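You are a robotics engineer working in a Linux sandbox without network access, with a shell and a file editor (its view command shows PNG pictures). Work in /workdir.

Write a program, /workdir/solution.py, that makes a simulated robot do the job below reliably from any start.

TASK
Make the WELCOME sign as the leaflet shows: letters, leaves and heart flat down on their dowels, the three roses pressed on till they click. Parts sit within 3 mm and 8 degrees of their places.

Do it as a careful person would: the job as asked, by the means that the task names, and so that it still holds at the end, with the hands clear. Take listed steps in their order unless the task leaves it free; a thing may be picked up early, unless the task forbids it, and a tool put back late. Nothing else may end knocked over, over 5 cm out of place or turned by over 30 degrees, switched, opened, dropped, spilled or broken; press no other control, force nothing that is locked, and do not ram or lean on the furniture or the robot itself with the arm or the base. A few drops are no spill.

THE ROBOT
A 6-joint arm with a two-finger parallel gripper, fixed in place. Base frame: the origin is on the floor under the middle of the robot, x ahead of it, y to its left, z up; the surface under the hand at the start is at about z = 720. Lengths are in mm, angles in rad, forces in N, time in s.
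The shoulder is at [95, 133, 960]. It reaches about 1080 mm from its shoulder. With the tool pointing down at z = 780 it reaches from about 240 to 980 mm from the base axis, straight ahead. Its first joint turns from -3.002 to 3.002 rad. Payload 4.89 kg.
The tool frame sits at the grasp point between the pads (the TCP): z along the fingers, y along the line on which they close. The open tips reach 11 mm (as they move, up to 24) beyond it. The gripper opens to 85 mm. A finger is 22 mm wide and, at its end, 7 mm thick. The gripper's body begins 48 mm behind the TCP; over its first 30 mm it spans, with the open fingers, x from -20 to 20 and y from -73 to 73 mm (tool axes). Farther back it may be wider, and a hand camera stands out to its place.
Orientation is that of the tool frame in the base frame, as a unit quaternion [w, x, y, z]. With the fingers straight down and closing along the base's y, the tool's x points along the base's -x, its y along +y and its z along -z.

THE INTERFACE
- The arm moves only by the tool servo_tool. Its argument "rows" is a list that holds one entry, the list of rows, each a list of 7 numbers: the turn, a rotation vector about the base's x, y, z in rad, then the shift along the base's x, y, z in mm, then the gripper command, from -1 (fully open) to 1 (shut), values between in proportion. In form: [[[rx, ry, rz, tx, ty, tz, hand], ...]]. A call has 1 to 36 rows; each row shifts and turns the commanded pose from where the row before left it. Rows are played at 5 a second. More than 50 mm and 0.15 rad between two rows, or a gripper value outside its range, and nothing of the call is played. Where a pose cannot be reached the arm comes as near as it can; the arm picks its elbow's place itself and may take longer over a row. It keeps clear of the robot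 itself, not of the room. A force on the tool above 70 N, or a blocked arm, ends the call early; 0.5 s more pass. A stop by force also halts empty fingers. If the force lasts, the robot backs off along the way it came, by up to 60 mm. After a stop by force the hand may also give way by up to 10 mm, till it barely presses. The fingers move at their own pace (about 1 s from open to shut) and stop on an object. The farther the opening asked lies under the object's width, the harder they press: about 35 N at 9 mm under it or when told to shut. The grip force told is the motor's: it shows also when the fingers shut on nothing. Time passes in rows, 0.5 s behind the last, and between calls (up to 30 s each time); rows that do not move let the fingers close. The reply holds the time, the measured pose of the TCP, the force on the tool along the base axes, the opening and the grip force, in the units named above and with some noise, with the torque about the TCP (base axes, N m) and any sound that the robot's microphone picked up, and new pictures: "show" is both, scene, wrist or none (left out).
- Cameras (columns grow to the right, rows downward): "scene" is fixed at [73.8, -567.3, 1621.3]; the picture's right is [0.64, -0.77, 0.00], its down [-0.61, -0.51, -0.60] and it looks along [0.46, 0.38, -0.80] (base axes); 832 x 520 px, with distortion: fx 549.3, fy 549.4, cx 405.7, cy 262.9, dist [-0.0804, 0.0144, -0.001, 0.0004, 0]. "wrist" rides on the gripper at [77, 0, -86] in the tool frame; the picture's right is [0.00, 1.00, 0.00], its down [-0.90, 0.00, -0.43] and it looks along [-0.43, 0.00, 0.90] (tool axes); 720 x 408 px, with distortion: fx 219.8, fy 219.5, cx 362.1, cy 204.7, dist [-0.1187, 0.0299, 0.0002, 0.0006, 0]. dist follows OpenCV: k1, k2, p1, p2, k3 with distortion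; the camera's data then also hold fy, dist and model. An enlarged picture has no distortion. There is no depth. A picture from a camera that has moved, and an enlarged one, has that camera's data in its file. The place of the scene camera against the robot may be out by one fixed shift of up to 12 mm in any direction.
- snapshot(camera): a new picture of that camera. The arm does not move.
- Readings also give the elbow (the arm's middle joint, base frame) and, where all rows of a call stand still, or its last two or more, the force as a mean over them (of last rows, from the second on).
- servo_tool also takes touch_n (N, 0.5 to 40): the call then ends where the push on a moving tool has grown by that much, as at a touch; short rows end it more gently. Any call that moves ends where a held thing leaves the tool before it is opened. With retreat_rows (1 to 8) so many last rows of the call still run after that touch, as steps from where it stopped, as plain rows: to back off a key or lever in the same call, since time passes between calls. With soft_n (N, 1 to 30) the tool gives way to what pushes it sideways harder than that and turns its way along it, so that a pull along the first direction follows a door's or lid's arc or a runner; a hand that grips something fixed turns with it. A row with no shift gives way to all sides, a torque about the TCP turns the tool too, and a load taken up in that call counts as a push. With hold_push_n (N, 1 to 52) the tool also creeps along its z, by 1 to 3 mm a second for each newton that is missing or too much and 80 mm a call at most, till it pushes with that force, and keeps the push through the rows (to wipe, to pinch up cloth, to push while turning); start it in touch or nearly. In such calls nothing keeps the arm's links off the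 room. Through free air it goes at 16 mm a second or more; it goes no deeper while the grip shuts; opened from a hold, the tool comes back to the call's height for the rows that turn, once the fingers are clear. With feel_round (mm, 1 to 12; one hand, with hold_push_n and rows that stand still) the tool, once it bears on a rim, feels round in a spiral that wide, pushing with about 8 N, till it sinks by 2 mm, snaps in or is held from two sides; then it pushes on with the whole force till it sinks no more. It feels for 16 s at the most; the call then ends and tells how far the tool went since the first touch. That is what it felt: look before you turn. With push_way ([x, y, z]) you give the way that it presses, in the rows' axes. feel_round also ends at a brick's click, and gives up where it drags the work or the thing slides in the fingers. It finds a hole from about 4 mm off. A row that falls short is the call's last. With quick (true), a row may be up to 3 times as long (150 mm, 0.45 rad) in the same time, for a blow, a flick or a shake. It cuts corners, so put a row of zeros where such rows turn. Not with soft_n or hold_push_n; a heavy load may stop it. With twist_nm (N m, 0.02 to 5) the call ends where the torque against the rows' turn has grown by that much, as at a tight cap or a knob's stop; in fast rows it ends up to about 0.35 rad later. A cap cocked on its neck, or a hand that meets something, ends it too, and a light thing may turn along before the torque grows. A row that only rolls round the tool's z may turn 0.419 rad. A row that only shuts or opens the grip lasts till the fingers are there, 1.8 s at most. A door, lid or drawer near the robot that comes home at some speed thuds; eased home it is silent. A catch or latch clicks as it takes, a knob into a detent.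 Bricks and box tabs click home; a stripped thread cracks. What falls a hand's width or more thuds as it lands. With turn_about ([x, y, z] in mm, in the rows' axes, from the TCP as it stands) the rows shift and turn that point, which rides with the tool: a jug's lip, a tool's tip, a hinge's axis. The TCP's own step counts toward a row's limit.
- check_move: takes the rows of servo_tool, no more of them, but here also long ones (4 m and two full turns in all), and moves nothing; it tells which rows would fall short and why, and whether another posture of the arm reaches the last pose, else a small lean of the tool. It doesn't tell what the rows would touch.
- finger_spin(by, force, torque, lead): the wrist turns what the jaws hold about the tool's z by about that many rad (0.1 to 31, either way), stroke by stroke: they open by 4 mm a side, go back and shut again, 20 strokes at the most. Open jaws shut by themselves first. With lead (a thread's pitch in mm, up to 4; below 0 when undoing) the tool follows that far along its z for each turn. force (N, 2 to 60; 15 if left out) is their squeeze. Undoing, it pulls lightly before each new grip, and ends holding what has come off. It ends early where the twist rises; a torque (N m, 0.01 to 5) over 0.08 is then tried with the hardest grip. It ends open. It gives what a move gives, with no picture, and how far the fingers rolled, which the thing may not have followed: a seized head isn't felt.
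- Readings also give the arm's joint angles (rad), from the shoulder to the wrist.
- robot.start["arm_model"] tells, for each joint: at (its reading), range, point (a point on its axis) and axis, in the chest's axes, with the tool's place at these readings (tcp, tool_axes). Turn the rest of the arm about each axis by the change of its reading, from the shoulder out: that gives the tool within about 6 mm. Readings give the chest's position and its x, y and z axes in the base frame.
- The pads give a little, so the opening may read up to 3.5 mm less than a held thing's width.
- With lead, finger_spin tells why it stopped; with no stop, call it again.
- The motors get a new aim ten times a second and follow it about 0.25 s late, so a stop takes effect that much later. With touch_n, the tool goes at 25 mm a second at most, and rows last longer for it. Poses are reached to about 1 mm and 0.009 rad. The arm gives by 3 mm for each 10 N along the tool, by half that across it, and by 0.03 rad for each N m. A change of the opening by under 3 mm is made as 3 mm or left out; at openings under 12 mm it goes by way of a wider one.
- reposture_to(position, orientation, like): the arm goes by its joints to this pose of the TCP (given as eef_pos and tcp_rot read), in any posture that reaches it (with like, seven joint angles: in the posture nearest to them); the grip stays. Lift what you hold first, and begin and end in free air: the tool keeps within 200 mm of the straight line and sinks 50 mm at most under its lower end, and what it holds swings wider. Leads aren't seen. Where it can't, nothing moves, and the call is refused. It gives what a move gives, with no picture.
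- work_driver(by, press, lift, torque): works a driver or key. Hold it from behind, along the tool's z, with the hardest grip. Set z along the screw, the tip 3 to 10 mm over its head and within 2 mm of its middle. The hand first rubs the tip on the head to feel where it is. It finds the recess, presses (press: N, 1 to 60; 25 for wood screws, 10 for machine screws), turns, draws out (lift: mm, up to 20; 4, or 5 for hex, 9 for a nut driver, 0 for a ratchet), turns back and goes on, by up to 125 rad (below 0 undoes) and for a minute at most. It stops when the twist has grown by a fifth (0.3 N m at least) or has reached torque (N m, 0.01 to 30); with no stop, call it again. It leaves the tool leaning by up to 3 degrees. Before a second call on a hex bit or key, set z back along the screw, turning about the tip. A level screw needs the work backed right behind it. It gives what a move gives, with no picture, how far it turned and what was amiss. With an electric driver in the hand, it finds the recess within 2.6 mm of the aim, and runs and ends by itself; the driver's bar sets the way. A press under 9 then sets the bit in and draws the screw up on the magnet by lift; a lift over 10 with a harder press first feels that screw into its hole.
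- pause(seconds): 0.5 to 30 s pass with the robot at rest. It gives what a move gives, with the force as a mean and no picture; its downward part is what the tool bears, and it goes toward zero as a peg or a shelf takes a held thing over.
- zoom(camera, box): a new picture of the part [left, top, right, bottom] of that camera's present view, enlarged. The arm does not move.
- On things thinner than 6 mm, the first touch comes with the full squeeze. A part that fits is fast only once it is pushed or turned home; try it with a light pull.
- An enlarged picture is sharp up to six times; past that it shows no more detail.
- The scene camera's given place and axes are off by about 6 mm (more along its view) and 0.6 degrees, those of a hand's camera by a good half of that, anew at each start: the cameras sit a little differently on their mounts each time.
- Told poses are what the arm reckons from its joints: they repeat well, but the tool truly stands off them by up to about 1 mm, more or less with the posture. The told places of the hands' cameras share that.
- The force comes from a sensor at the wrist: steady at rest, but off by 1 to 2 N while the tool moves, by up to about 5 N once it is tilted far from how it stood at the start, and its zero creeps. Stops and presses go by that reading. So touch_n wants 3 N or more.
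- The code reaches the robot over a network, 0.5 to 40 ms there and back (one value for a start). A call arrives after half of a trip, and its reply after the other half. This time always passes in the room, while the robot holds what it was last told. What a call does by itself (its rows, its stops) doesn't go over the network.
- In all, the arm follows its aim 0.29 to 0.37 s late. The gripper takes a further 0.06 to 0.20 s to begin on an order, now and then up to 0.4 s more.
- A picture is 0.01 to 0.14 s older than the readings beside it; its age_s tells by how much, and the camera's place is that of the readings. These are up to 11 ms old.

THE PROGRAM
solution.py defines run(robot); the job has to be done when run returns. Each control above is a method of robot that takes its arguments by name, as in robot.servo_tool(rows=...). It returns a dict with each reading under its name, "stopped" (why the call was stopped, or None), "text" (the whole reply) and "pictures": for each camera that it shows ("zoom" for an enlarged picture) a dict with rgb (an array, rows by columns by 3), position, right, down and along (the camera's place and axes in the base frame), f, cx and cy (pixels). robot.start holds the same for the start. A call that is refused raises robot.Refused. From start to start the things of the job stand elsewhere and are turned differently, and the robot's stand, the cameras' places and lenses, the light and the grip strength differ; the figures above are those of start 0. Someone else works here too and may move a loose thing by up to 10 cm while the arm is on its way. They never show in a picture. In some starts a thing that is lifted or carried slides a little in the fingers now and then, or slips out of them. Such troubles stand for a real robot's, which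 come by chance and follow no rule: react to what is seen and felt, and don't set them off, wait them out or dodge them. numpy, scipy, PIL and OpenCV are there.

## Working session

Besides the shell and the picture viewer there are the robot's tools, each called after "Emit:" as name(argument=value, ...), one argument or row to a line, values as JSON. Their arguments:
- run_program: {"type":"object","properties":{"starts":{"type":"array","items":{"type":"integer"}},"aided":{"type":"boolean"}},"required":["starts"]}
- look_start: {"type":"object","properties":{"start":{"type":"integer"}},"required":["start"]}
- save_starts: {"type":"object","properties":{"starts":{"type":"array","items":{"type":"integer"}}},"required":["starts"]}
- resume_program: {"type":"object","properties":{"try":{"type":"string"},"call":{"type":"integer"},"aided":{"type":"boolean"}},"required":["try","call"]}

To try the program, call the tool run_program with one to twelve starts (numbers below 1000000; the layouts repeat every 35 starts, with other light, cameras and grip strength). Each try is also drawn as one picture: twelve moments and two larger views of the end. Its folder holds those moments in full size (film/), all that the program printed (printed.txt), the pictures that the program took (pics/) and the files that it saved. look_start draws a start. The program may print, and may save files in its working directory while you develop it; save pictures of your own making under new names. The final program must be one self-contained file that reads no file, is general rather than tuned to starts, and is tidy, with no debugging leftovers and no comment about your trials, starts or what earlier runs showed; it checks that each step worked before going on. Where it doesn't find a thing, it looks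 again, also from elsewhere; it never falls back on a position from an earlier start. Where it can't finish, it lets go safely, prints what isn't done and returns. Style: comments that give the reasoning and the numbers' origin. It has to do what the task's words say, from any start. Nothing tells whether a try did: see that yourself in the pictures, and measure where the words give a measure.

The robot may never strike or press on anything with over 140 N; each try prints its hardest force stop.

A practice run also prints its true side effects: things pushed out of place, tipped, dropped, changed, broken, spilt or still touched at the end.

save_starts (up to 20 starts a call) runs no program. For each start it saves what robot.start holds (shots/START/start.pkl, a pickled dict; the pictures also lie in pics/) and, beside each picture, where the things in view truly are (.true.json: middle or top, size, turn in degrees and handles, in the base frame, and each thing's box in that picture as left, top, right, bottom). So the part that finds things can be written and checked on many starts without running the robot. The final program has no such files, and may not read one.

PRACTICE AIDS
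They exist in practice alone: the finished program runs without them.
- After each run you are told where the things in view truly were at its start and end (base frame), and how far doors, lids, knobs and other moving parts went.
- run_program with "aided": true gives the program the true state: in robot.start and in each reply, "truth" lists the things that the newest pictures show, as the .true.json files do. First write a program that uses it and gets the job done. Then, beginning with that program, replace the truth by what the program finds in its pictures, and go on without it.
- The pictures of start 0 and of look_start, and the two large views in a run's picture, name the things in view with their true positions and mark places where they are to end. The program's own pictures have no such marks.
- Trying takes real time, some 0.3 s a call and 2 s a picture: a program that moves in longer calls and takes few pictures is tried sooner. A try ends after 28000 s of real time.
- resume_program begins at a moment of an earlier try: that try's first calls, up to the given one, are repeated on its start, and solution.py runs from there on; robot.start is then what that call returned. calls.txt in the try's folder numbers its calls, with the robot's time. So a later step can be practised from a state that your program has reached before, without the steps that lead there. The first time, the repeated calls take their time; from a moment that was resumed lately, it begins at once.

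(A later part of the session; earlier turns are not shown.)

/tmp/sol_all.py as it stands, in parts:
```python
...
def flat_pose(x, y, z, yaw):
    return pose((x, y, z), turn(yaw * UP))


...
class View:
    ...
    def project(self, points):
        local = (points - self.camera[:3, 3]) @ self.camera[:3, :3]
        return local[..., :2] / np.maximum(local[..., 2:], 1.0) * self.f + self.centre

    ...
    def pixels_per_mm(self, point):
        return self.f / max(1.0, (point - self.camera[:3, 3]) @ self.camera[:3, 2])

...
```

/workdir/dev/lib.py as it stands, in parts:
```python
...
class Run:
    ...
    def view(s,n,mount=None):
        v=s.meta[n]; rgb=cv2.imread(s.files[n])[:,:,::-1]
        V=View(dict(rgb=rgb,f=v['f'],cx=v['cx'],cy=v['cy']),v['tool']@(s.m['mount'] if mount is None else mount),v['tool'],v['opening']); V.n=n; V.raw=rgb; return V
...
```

```bash
cd /workdir/dev && cat devwrap.py x_drop.py lib.py brief.py sub.py; ls /workdir /workdir/*/ | head -60
```

```text
# ---- DEV
import pickle as _pk, time as _t, sys as _sys, builtins as _b, traceback as _tb
DEV={'views':[],'n':0,'notes':[]}
_log=open('log.txt','w'); _rep=open('replies.txt','w')
def print(*a,**k):
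    _b.print(*a,**k,file=_log); _log.flush()
    if globals().get('DEV_ECHO'): _b.print(*a,**k)
class _Limit(BaseException): pass
class _Proxy:
    Refused=None
    def __init__(s,r): s._r=r; s.start=r.start; s.Refused=r.Refused
    def __getattr__(s,k):
        f=getattr(s._r,k)
        def g(**kw):
            DEV['n']+=1
            out=f(**kw)
            _rep.write('#%d %s %s\n%s\n'%(DEV['n'],k,{a:b for a,b in kw.items() if a!='rows'},out.get('text'))); _rep.flush()
            if 'truth' in out: DEV['notes'].append(('truth',DEV['n'],out['truth']))
            st=out.get('stopped')
            if st and 'as much as was asked' not in st: print('   [call %d stopped: %s]'%(DEV['n'],st[:150]))
            w=[l for l in out.get('text','').split('\n') if any(w in l.lower() for w in('sound','click','thud','heard'))]
            if w: print('   [call %d heard: %s]'%(DEV['n'],w))
            if out.get('clock',0)>globals().get('DEV_CLOCK',1300): raise _Limit()
            return out
        return g
if 'DEV_STEPS' in globals(): DEV['steps']=DEV_STEPS
np.set_printoptions(suppress=True,precision=2)
_view=Arm.view
def _logged(s,picture):
    v=_view(s,picture)
    f=_sys._getframe(2)
    DEV['views'].append(dict(n=DEV['n'],tool=v.tool,mount=s.mount,opening=v.opening,tag=f.f_code.co_name,f=picture['f'],cx=picture['cx'],cy=picture['cy']))
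    v.n=DEV['n']
    return v
Arm.view=_logged
_run=run
def run(robot):
    t=_t.time()
    try: _run(_Proxy(robot))
    except _Limit: _b.print('DEV LIMIT')
    except Exception: _b.print(_tb.format_exc()); print(_tb.format_exc())
    finally:
        j=DEV.get('job')
        _pk.dump(dict(views=DEV['views'],notes=DEV['notes'],mount=j and j.arm.mount,told=j and j.arm.told_mount,board=j and j.scene and j.scene.board,
                      mats=j and j.scene and j.scene.mats, leaflet=j and j.scene and j.scene.leaflet, colour=j and j.scene and j.scene.table_colour),open('meta.pkl','wb'))
        _b.print('real',round(_t.time()-t),'cpu',round(_t.process_time()),'calls',DEV['n'],'pics',len(DEV['views']),'clock',j and j.arm.reply.get('clock'),'done',j and j.scene and len(j.scene.done))

# dev experiment: drop parts from the carrying height at random points of the way, see how they land
def run(robot):
    job = Job(robot); DEV['job'] = job
    job.calibrate(); job.survey()
    arm, scene = job.arm, job.scene
    rng = np.random.default_rng(int(scene.board[0, 3] * 7))
    for k in range(26):
        step = [14, 2, 15, 1, 16, 7, 13, 0, 5, 2, 15, 3, 4][k % 13]
        try:
            if not any(p.shape is PLACES[step][0] for p in scene.loose):
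                print('SKIP', step); continue
            part = job.find(step); job.take(part, step)
            goal = job.stage(PLACES[step][1]); goal = moved(goal, UP * 0)
            start = moved(arm.tool, UP * max(0, goal[2, 3] - arm.tool[2, 3]))
            arm.move(start)
            if scene.on_board(part):
                goal = moved(goal, scene.mats[k % 2][:3, 3] * [1, 1, 0] - goal[:3, 3] * [1, 1, 0] + np.r_[rng.uniform(-50, 50, 2), 0])
            rows = arm.rows([goal], 45, 2); n = rng.integers(0, max(1, len(rows) - 3))
            hand = 1 - 2 * arm.asked / 85
            rows = [[float(v) for v in (*r, hand if i < n else min(hand - .6, 1 - 2 * (arm.opening + 8) / 85) if hand - .6 > -1 else -1)] for i, r in enumerate(rows)]
            arm.note(robot.servo_tool(rows=[rows[:36]])); job.held = None
            arm.set_opening(85); arm.move(moved(arm.tool, 30 * UP))
            before = list(scene.loose)
            spot = start[:3, 3] + (goal - start)[:3, 3] * min(1, (n + 2) / max(1, len(rows) - 2))
            job.look_round(spot)
            new = [p for p in scene.loose if p.shape is part.shape and not any(p.is_near(o) for o in before)]
            print('DROP', part.shape.name, 'n', DEV['n'], 'row', n, len(rows), spot.round(), 'found', [(p.pose[:3, 3].round(), round(np.degrees(tilt_of(p.pose))), round(p.merit, 2)) for p in new])
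        except Trouble as t:
            print('TROUBLE', t); job.recover()
DEV_CLOCK = 2500
import pickle,sys,glob,json,os
src=''.join(open(f).read() for f in sorted(glob.glob('/workdir/dev/p[1-8]_*.py')))
open('/tmp/sol_all.py','w').write(src)
exec(compile(src,'/tmp/sol_all.py','exec'))
np.set_printoptions(precision=2,suppress=True,linewidth=160)
from sheet import sheet
class Run:
    def __init__(s,pat):
        s.dir=sorted(glob.glob('/workdir/runs/'+pat))[-1]; s.m=pickle.load(open(s.dir+'/meta.pkl','rb')); s.start=int(s.dir.split('start')[-1].split('_')[0])
        s.meta={v['n']:v for v in s.m['views']}; fs=sorted(glob.glob(s.dir+'/pics/*_zoom.png'),key=lambda f:int(os.path.basename(f).split('_')[0])); s.files=dict(zip(list(s.meta)[::-1],fs[::-1]))
    def view(s,n,mount=None):
        v=s.meta[n]; rgb=cv2.imread(s.files[n])[:,:,::-1]
        V=View(dict(rgb=rgb,f=v['f'],cx=v['cx'],cy=v['cy']),v['tool']@(s.m['mount'] if mount is None else mount),v['tool'],v['opening']); V.n=n; V.raw=rgb; return V
    def tagged(s,tag): return [n for n,v in s.meta.items() if v['tag']==tag]
def overlay(v,shape=None,P=None,z=1,im=None):
    if im is None:
        im=cv2.resize(((v.rgb/255)**.7*255).astype(np.uint8),None,fx=z,fy=z)
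        im[cv2.resize(v.hidden,None,fx=z,fy=z)>0,2]=120
    if shape is not None:
        pts,px,n=silhouette(v,shape,P)
        dots(im,px,(0,255,255),z)
    return im
def dots(im,px,col,z=1,r=14):
    for p in px:
        if abs(p).max()<5000: cv2.circle(im,tuple(np.int32(((p+.5)*z-.5)*16)),r,col,-1,cv2.LINE_AA,4)
def truth(start):
    out={}
    for f in glob.glob(f'/workdir/shots/{start}/pics/*.true.json'):
        for t in json.load(open(f))['things']: out[(t['name'],*t['centre'])]=t
    return list(out.values())
def closeup(v,shape,P,half=45,out=480,reach=1.4):
    c=v.project(apply(P,UP*shape.height/2)); h=half*v.pixels_per_mm(P[:3,3]); z=out/2/h
    A=np.array([[z,0,out/2-z*c[0]],[0,z,out/2-z*c[1]]])
    im=cv2.warpAffine(((v.raw/255.)**.75*255).astype(np.uint8),A,(out,out),flags=cv2.INTER_CUBIC)
    im[cv2.warpAffine(v.hidden,A,(out,out))>0,2]=110
    T=lambda p:p*z+A[:,2]
    dots(im,T(silhouette(v,shape,P)[1]),(0,255,255),1,16)
    for e in part_edges(v,shape,P,reach): dots(im,T(e.pixels),(255,0,0),1,20)
    return im

def silhouette(v,shape,P):
    px,n,o,i=visible_edges(v,shape,P); return shape.points[o],px[o],n[o]
def scene_of(r):
    sc=Scene(r.m['board']); sc.mats=r.m['mats']; sc.leaflet=r.m['leaflet']; sc.table_colour=r.m['colour']; sc.rebuild(); return sc
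def verbose(sc):
    _id=sc.identify
    def ident(view,present,point,shapes):
        print('identify at',point,shapes[0].colour)
        guesses = sorted((g for shape in shapes for g in outline_matches(view, present, point, shape)),key=lambda g:-g[0])
        for score,shape,g in guesses[:5]:
            for st in sc.resting_poses(view,shape,g,False):
                P,share=refit(view,shape,st)
                print('   ',shape.name,round(score,2),st[:3,3],np.degrees(tilt_of(st)).round(),round(share,2),outline_score(view,present,shape,P))
        return _id(view,present,point,shapes)
    sc.identify=ident
def show(sc): return [(p.shape.name,p.pose[:3,3].round(1),round(np.degrees(tilt_of(p.pose))),round(float(p.share),2),round(float(p.merit),2)) for p in sc.loose]
import sys,re,glob
# prints only what is out of the ordinary in a run's log
for d in sorted(glob.glob('/workdir/runs/'+sys.argv[1]+'*')):
    print('==',d.split('/')[-1]); last=None; shown=True; hs=[]
    for l in open(d+'/log.txt'):
        l=l.rstrip(); odd=True
        m=re.match(r'(\S.*?) +n\d+ at.*plan ([\d.]+).*share ([\d.]+)/([\d.]+) shift ([\d.]+) grip (-?[\d.]+)',l)
        if m:
            last=l; shown=False; odd=float(m[2])>5 or float(m[4])<.7 or float(m[3])<1.15 or float(m[5])>2 or abs(float(m[6]))>2
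            if odd: print(l[:170]); shown=True
            continue
        m=re.match(r' +held n\d+ share ([\d.]+) d \[(.*?)\] \[(.*?)\] \| board n\d+ \[(.*?)\] \[(.*?)\]',l)
        if m:
            f=lambda s:[float(x) for x in s.split()]
            odd=float(m[1])<.65 or max(map(abs,f(m[2])))>2.2 or max(map(abs,f(m[3])))>5 or min(f(m[4])[:2])<.55 or max(map(abs,f(m[5])))>2.5
        m=re.match(r' +lower n\d+ h (-?[\d.]+)',l)
        if m: odd=not -2<float(m[1])<3.2
        m=re.match(r' +sits (\d+) n\d+ share ([\d.]+) \[(.*?)\]',l)
        if m: odd=float(m[2])<.62 or max(abs(float(x)) for x in m[3].split())>2.5
        if re.match(r' +press h|calibration|   \[call \d+ heard: \[.heard: snap.\]|\| board',l): odd=l.startswith('| board') and min(float(x) for x in l.split('[')[1].split(']')[0].split()[:2])<.55
        m=re.match(r' +pressed h (\S+) \[(.*?)\]',l)
        if m: hs.append(m[2].split()[2]); odd=False
        if odd:
            if not shown and last and not l.startswith(('Not done','The sign')): print(last[:150]); shown=True
            print(l[:190].replace('np.float64',''))
    print('   press forces',hs)
def sub(f,a,b):
    s=open('/workdir/dev/'+f).read(); assert s.count(a)>=1,(f,a); open('/workdir/dev/'+f,'w').write(s.replace(a,b))
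def between(f,a,b,new):
    s=open('/workdir/dev/'+f).read(); i=s.index(a); j=s.index(b,i) if b else len(s); open('/workdir/dev/'+f,'w').write(s[:i]+new+s[j:])
/workdir:
dev
pics
runs
shots
solution.py
start0

/workdir/dev/:
B0.pkl
bak
base.py
brief.py
build.sh
cal0.pkl
devwrap.py
geo.py
large_hull.pkl
lib.py
mosaic.png
p1_model.py
p2_rose.py
p3_board.py
p4_arm.py
p5_scene.py
p6_grip.py
p7_job.py
p8_work.py
sheet.py
small_hull.pkl
sub.py
t1.py
t10.py
t11.py
t12.py
t13.py
t14.py
t15.py
t16.py
t17.py
t18.py
t2.py
t3.py
t4.py
t5.py
t6.py
t7.py
t8.py
t9.py
trace.py
trace2.py
trace3.py
traced.pkl
x_all.py
x_collect.py
x_drop.py
x_rose.py
x_steps.py
```

```bash
cd /workdir/runs && ls | tail -8; grep -h -E "DROP|TROUBLE|SKIP" 012*/log.txt | sed 's/array//g; s/np.float64//g' | cut -c1-150 | awk '{print}' | grep -v -E "found \[\(\(\[[^]]*\]\), [0-9]+, \(?1\.(2[5-9]|[34])[0-9]*\)?\)\]" | head -70
```

```text
011_start8
011_start9
012_start35
012_start36
012_start37
012_start39
012_start41
012_start45
DROP small rose n 112 row 8 13 [ 725. -126.  811.] found [(([ 694., -164.,  741.]), 0, (1.14))]
DROP letter L n 183 row 3 28 [467. 171. 814.] found []
TROUBLE the fingers closed on something else
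DROP large rose n 237 row 5 13 [620.  94. 810.] found [(([636.,  47., 741.]), 0, (1.23))]
SKIP 2
DROP small rose n 251 row 3 17 [642. -65. 811.] found []
DROP small rose n 279 row 4 16 [ 757. -262.  811.] found [(([ 635., -102.,  749.]), 18, (0.93))]
DROP letter L n 71 row 3 9 [622.  -0. 809.] found [(([617.,  15., 720.]), 0, (0.91))]
DROP small rose n 113 row 9 13 [ 832. -208.  812.] found [(([ 754., -243.,  748.]), 17, (1.18))]
DROP leaf n 127 row 3 14 [ 777. -324.  813.] found [(([ 793., -354.,  720.]), 0, (1.18))]
TROUBLE the fingers closed on something else
DROP letter L n 181 row 3 7 [ 702. -112.  817.] found [(([665., -63., 751.]), 19, (0.98))]
DROP small rose n 197 row 3 17 [ 626. -330.  813.] found [(([ 611., -338.,  720.]), 0, (0.99)), (([ 754., -250.,  747.]), 18, (1.08))]
DROP large rose n 239 row 0 15 [ 736. -413.  810.] found [(([ 760., -503.,  737.]), 17, (1.09))]
SKIP 2
TROUBLE the small rose keeps out of sight
SKIP 16
DROP leaf n 280 row 8 15 [ 732. -155.  813.] found [(([ 706., -246.,  741.]), 0, (1.23))]
DROP heart n 294 row 0 12 [688. -91. 811.] found []
DROP letter L n 350 row 23 28 [737. 113. 815.] found []
TROUBLE the small rose keeps out of sight
DROP letter O n 392 row 10 32 [729.  10. 811.] found []
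DROP letter L n 69 row 4 15 [543.  36. 809.] found []
DROP letter E n 98 row 14 29 [598.  74. 809.] found []
DROP small rose n 112 row 11 18 [ 606. -474.  811.] found [(([ 656., -461.,  729.]), 0, (1.1))]
DROP heart n 140 row 2 9 [584.   3. 811.] found []
SKIP 0
DROP letter M n 154 row 1 10 [691. -18. 810.] found [(([728.,  34., 725.]), 9, (1.21))]
SKIP 2
letter L   n232 at [578.  42. 720.] tilt 0 plan 21.1 hold 5.1 lean 28 w 52 share 0.90/0.46 shift 0.4 TROUBLE the letter L is no longer where it was
DROP small rose n 249 row 11 15 [574. 174. 811.] found [(([790., 124., 725.]), 17, (1.13))]
small rose n268 at [791. 129. 728.] tilt 19 plan 0.3 hold 0.0 lean 18 w 38 share 1.04/0.54 shift 0.9 TROUBLE the small rose is no longer where it was
SKIP 13
SKIP 0
SKIP 2
small rose n306 at [794. 126. 727.] tilt 18 plan 0.4 hold 0.0 lean 20 w 38 share 1.05/0.47 shift 2.9 TROUBLE the small rose is no longer where it was
letter O   n328 at [552.  31. 720.] tilt 0 plan 5.6 hold 3.4 lean 19 w 52 share 1.26/0.85 shift 0.1 short [-2.48  0.35  6.11] TROUBLE the fingers met 
DROP small rose n 83 row 3 17 [ 641. -202.  812.] found [(([ 629., -213.,  726.]), 14, (1.15))]
DROP letter L n 182 row 4 10 [652. 152. 809.] found [(([683., 193., 736.]), 8, (0.92))]
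DROP small rose n 196 row 19 35 [ 770. -110.  813.] found [(([742., -81., 748.]), 20, (1.05))]
DROP letter C n 211 row 4 29 [700. 203. 809.] found [(([696., 222., 738.]), 23, (1.2))]
DROP large rose n 240 row 2 16 [703. -19. 810.] found [(([723., -55., 741.]), 0, (1.17))]
SKIP 2
small rose n255 at [ 624. -208.  727.] tilt 18 plan 4.2 hold 2.5 lean 16 w 38 share 1.08/0.26 shift 1.7 TROUBLE the small rose is no longer where it w
small rose n277 at [ 625. -207.  727.] tilt 19 plan 4.3 hold 2.2 lean 14 w 38 share 1.00/0.33 shift 0.9 TROUBLE the small rose is no longer where it w
letter W   n313 at [631. 242. 729.] tilt 0 plan 3.7 hold 2.5 lean 18 w 55 share 1.37/0.98 shift 0.3 short [-0.53 -4.84 16.39] TROUBLE the fingers met 
TROUBLE stopped in row 5: the held thing left the tool; the commanded pose is now the measured one
SKIP 2
small rose n337 at [ 631. -210.  726.] tilt 17 plan 3.0 hold 1.3 lean 14 w 38 share 0.99/0.36 shift 1.3 TROUBLE the small rose is no longer where it w
DROP letter C n 354 row 7 23 [674. 147. 809.] found []
DROP large rose n 55 row 5 14 [ 791. -242.  809.] found []
DROP letter L n 69 row 1 6 [675.  11. 809.] found [(([678.,  71., 720.]), 0, (1.2))]
DROP small rose n 83 row 9 13 [836. -30. 811.] found [(([783., -78., 747.]), 19, (1.17))]
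DROP letter E n 97 row 5 9 [674.   7. 809.] found []
DROP letter L n 182 row 2 6 [584. -54. 819.] found []
DROP small rose n 196 row 6 17 [ 702. -371.  811.] found [(([ 648., -299.,  726.]), 18, (1.01))]
SKIP 14
SKIP 2
DROP letter E n 253 row 1 15 [755. 236. 809.] found [(([766., 265., 729.]), 0, (1.23))]
DROP leaf n 281 row 8 21 [ 752. -293.  812.] found []
DROP large rose n 55 row 5 14 [ 739. -283.  810.] found []
DROP letter O n 223 row 7 17 [679. -20. 809.] found [(([702.,  59., 729.]), 0, (1.18))]
SKIP 14
DROP small rose n 251 row 5 18 [688. -69. 811.] found [(([ 714., -135.,  748.]), 17, (1.14))]
DROP letter E n 265 row 0 20 [545. 169. 809.] found [(([525., 189., 729.]), 0, (1.18))]
small rose n270 at [ 714. -132.  748.] tilt 17 plan 0.3 hold 0.0 lean 17 w 38 share 1.09/0.24 shift 1.8 TROUBLE the small rose is no longer where it w
DROP heart n 302 row 2 6 [634. 122. 811.] found [(([653.,  77., 735.]), 18, (1.2))]
SKIP 0
small rose n337 at [ 715. -134.  748.] tilt 19 plan 0.8 hold 0.5 lean 11 w 38 share 1.06/0.46 shift 0.5 TROUBLE the small rose is no longer where it w
```

```bash
cd /workdir/runs && grep -l -E "wrist_force: \[[^]]*, -[5-9]\.[0-9]\]" 012*/replies.txt; for f in 012*/replies.txt; do grep -n -E "wrist_force: \[[^]]*, -[4-9]\.[0-9]\]" $f | head -5; done; sed -n 1,22p 012*35*/replies.txt
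```

```text
012_start36/replies.txt
3948:wrist_force: [-0.4, -3.8, -7.8]
3962:wrist_force: [-0.7, -2.0, -7.4]
#1 servo_tool {}
clock: 1.2
eef_pos: [527.7, -203.6, 1046.6]
tcp_rot: [0.0, 0.0, 1.0, -0.001]
wrist_force: [0.0, -0.1, 0.0]
mean force: [0.03, -0.02, 0.04]
moment: [0.01, 0.0, 0.0]
gripper_width: 85.1
grasp_force: 0.1
joint angles: [-0.675, 0.028, 0.0, 1.791, 1.82, 1.573, -0.675]
elbow: [74.0, -2.0, 1385.0]
joints allow a turn about the tool's z of: [3.665, -2.269]
chest position: [-0.1, 0.1, 959.8]
chest axes: [[1.0, 0.0, 0.0], [0.0, 1.0, 0.0], [0.0, 0.0, 1.0]]
#2 servo_tool {}
clock: 2.7
eef_pos: [527.7, -203.6, 1046.6]
tcp_rot: [0.0, 0.0, 1.0, -0.001]
wrist_force: [0.0, 0.1, 0.2]
mean force: [0.02, -0.02, 0.05]
moment: [-0.02, -0.01, 0.0]
gripper_width: 85.1
```

```bash
cd /workdir/runs && sed -n 3880,4010p 012_start36/replies.txt | grep -E "^#|eef_pos|wrist_force|moment|gripper_width|stopped|heard"; grep -n -B2 -A3 "letter C" 012_start36/log.txt | cut -c1-200; grep -h -E "^(letter|leaf|heart|large|small).* at " 010*/log.txt 011*/log.txt | sed -E 's/.*share ([0-9.]+)\/([0-9.]+).*/\1/' | sort | uniq -c | head -14
```

```text
#367 servo_tool {}
eef_pos: [730.3, -82.8, 818.5]
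wrist_force: [-1.0, -2.0, 0.3]
moment: [0.26, -0.13, -0.06]
gripper_width: 51.2
#368 zoom {'camera': 'wrist', 'box': [259, 156, 465, 272]}
#369 servo_tool {'touch_n': 6}
eef_pos: [727.8, -79.0, 777.5]
wrist_force: [0.4, -1.9, 0.1]
moment: [0.24, 0.06, -0.03]
gripper_width: 51.2
stopped in row 12: the force on the tool changed by as much as was asked; the commanded pose now lies on the row's line, as far along as the tool got
#370 servo_tool {}
eef_pos: [727.9, -79.1, 779.9]
wrist_force: [0.3, -1.9, -0.4]
moment: [0.23, 0.04, -0.01]
gripper_width: 51.2
#371 servo_tool {}
eef_pos: [727.8, -79.1, 780.1]
wrist_force: [0.7, -2.2, -0.5]
moment: [0.29, 0.08, -0.02]
gripper_width: 41.2
#372 servo_tool {}
eef_pos: [731.1, -81.9, 819.8]
wrist_force: [-0.4, -3.8, -7.8]
moment: [0.29, -0.04, -0.11]
gripper_width: 41.2
#373 servo_tool {}
eef_pos: [731.1, -81.6, 819.8]
wrist_force: [-0.7, -2.0, -7.4]
moment: [0.31, -0.06, -0.08]
gripper_width: 41.2
#374 servo_tool {}
eef_pos: [716.8, 102.1, 819.7]
wrist_force: [-0.1, -1.5, -0.1]
moment: [0.21, -0.02, 0.03]
gripper_width: 57.6
#375 servo_tool {}
eef_pos: [716.8, 102.1, 819.6]
wrist_force: [0.3, -2.0, 0.1]
moment: [0.29, 0.04, 0.03]
gripper_width: 85.2
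#376 servo_tool {}
eef_pos: [716.8, 102.1, 849.5]
wrist_force: [-0.4, -1.7, -0.8]
moment: [0.23, -0.06, -0.01]
gripper_width: 85.2
25-small rose n188 at [ 563. -452.  728.] tilt 30 plan 1.1 hold 0.5 lean 20 w 38 share 1.35/0.95 shift 1.0 grip 0.0 f 34 [ 0.27 -0.93  0.18]
26-DROP small rose n 197 row 3 17 [ 626. -330.  813.] found [(array([ 611., -338.,  720.]), 0, np.float64(0.99)), (array([ 754., -250.,  747.]), 18, np.float64(1.08))]
27:letter C   n202 at [780. 137. 729.] tilt 0 plan 0.3 hold 0.3 lean 0 w 42 share 1.24/0.89 shift 0.3 grip -0.5 f 42 [-1.13 -1.78  0.42]
28:DROP letter C n 211 row 5 9 [ 697. -166.  811.] found [(array([723., -76., 749.]), 14, np.float64(1.33))]
29-letter O   n216 at [823. 298. 726.] tilt 11 plan 7.1 hold 5.3 lean 33 w 52 share 1.21/0.93 shift 0.5 grip -0.1 f 39 [ 0.08 -1.86 -0.07]
30-DROP letter O n 225 row 6 23 [780. 109. 812.] found [(array([777., 136., 729.]), 0, np.float64(1.39))]
31-large rose n230 at [ 717. -460.  729.] tilt 0 plan 0.0 hold 0.0 lean 0 w 48 share 1.47/0.79 shift 0.4 grip -1.0 f 42 [ 0.32 -1.56  1.03]
--
60-TROUBLE the small rose keeps out of sight
61-   recover at [ 579.  -378.7  851.6] opening 85.2 52.0 fallen False
62:letter C   n368 at [723. -77. 747.] tilt 13 plan 1.6 hold 0.8 lean 7 w 42 share 1.30/0.86 shift 0.7 short [-1.   -0.87  6.58] grip -0.5 f 42 [ 0.18 -2.17 -0.11]
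63:DROP letter C n 378 row 11 46 [725. -16. 820.] found [(array([736., -36., 754.]), 11, np.float64(1.27))]
64-letter O   n383 at [779. 137. 729.] tilt 0 plan 0.8 hold 0.5 lean 9 w 52 share 1.40/0.86 shift 0.3 grip 0.0 f 40 [-0.13 -2.01  0.76]
65-DROP letter O n 392 row 10 32 [729.  10. 811.] found []
      1 0.73
      4 0.75
      1 0.78
      1 0.79
      1 0.80
      1 0.81
      3 0.82
      2 0.83
      3 0.85
      3 0.86
      4 0.87
      2 0.88
      2 0.89
      2 0.90
```

```bash
cd /workdir/dev && cat sheet.py; cat > /tmp/v1.py <<'E'
from lib import *
ims=[]
for pat,n,p in [('012_start37',268,(791,129,738)),('012_start37',306,(794,126,738)),('012_start39',255,(624,-208,738)),('012_start39',337,(631,-210,738)),('012_start45',270,(714,-132,758)),('012_start45',337,(715,-134,758)),('012_start36',239,(760,-503,745)),('012_start41',196,(648,-299,738))]:
    r=Run(pat); v=r.view(n); P=flat_pose(*p,0)
    c=v.project(P[:3,3]); h=36*v.pixels_per_mm(P[:3,3]); z=400/2/h
    A=np.array([[z,0,200-z*c[0]],[0,z,200-z*c[1]]])
    ims.append(cv2.warpAffine(((v.raw/255.)**.75*255).astype(np.uint8),A,(400,400),flags=cv2.INTER_CUBIC))
cv2.imwrite('/tmp/a.png',np.vstack([np.hstack(ims[:4]),np.hstack(ims[4:])])[:,:,::-1])
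E
PYTHONPATH=. python3 /tmp/v1.py
```

```text
import cv2,numpy as np,pickle,sys
def sheet(ims,cols,w,path='/tmp/a.png'):
    h=int(w*ims[0].shape[0]/ims[0].shape[1])
    a=[cv2.resize(i,(w,h),interpolation=cv2.INTER_AREA) for i in ims]
    while len(a)%cols: a.append(np.zeros_like(a[0]))
    cv2.imwrite(path,np.vstack([np.hstack(a[i:i+cols]) for i in range(0,len(a),cols)])[:,:,::-1])Traceback (most recent call last):
  File "/tmp/v1.py", line 1, in <module>
    from lib import *
  File "/workdir/dev/lib.py", line 4, in <module>
    exec(compile(src,'/tmp/sol_all.py','exec'))
    ~~~~^^^^^^^^^^^^^^^^^^^^^^^^^^^^^^^^^^^^^^^
  File "/tmp/sol_all.py", line 14, in <module>
    import cv2
ModuleNotFoundError: No module named 'cv2'
```

View /tmp/a.png

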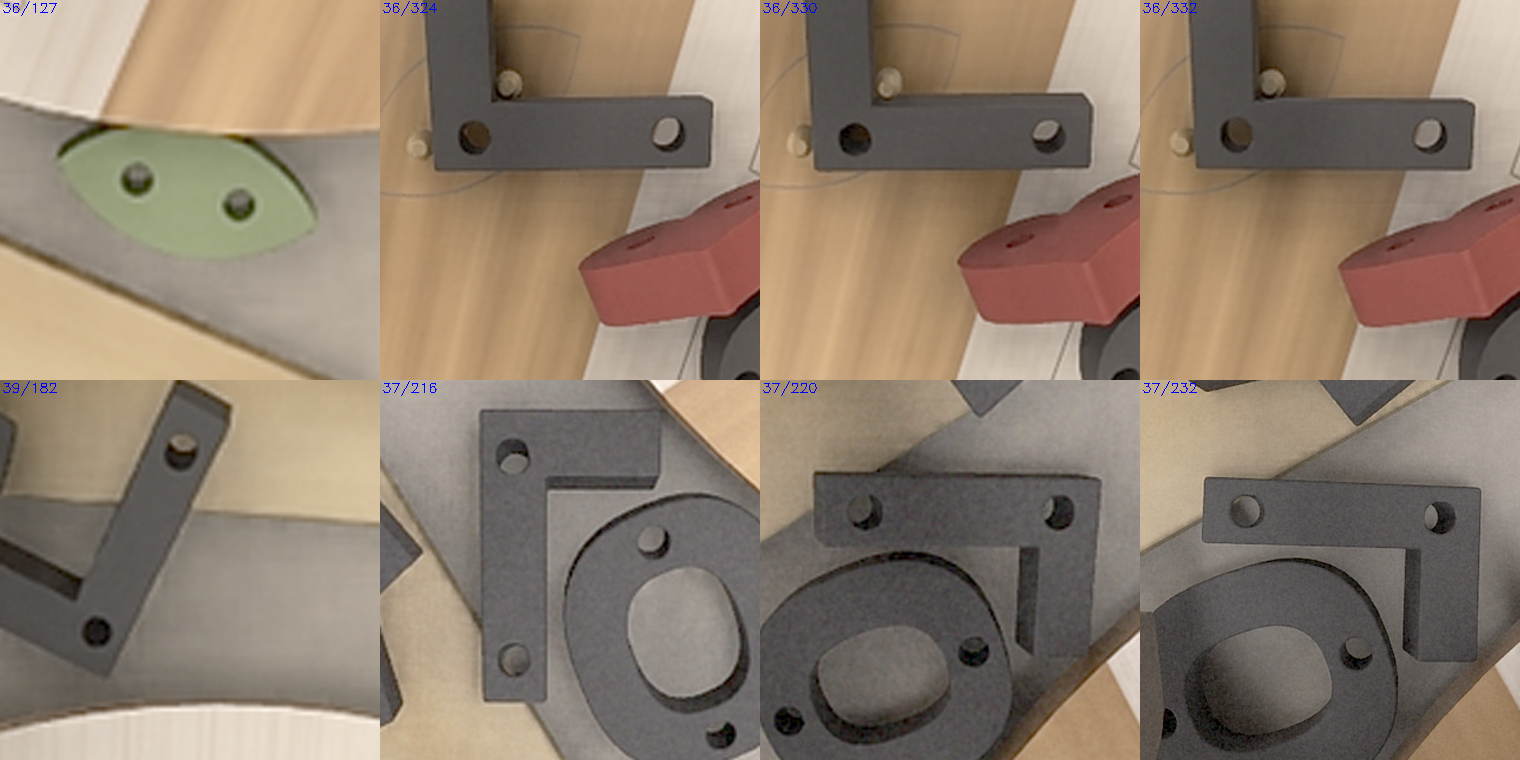

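```bash
cd /workdir/dev && cp /tmp/v1.py v1.py && python3 v1.py
```

```text
(no output)
```

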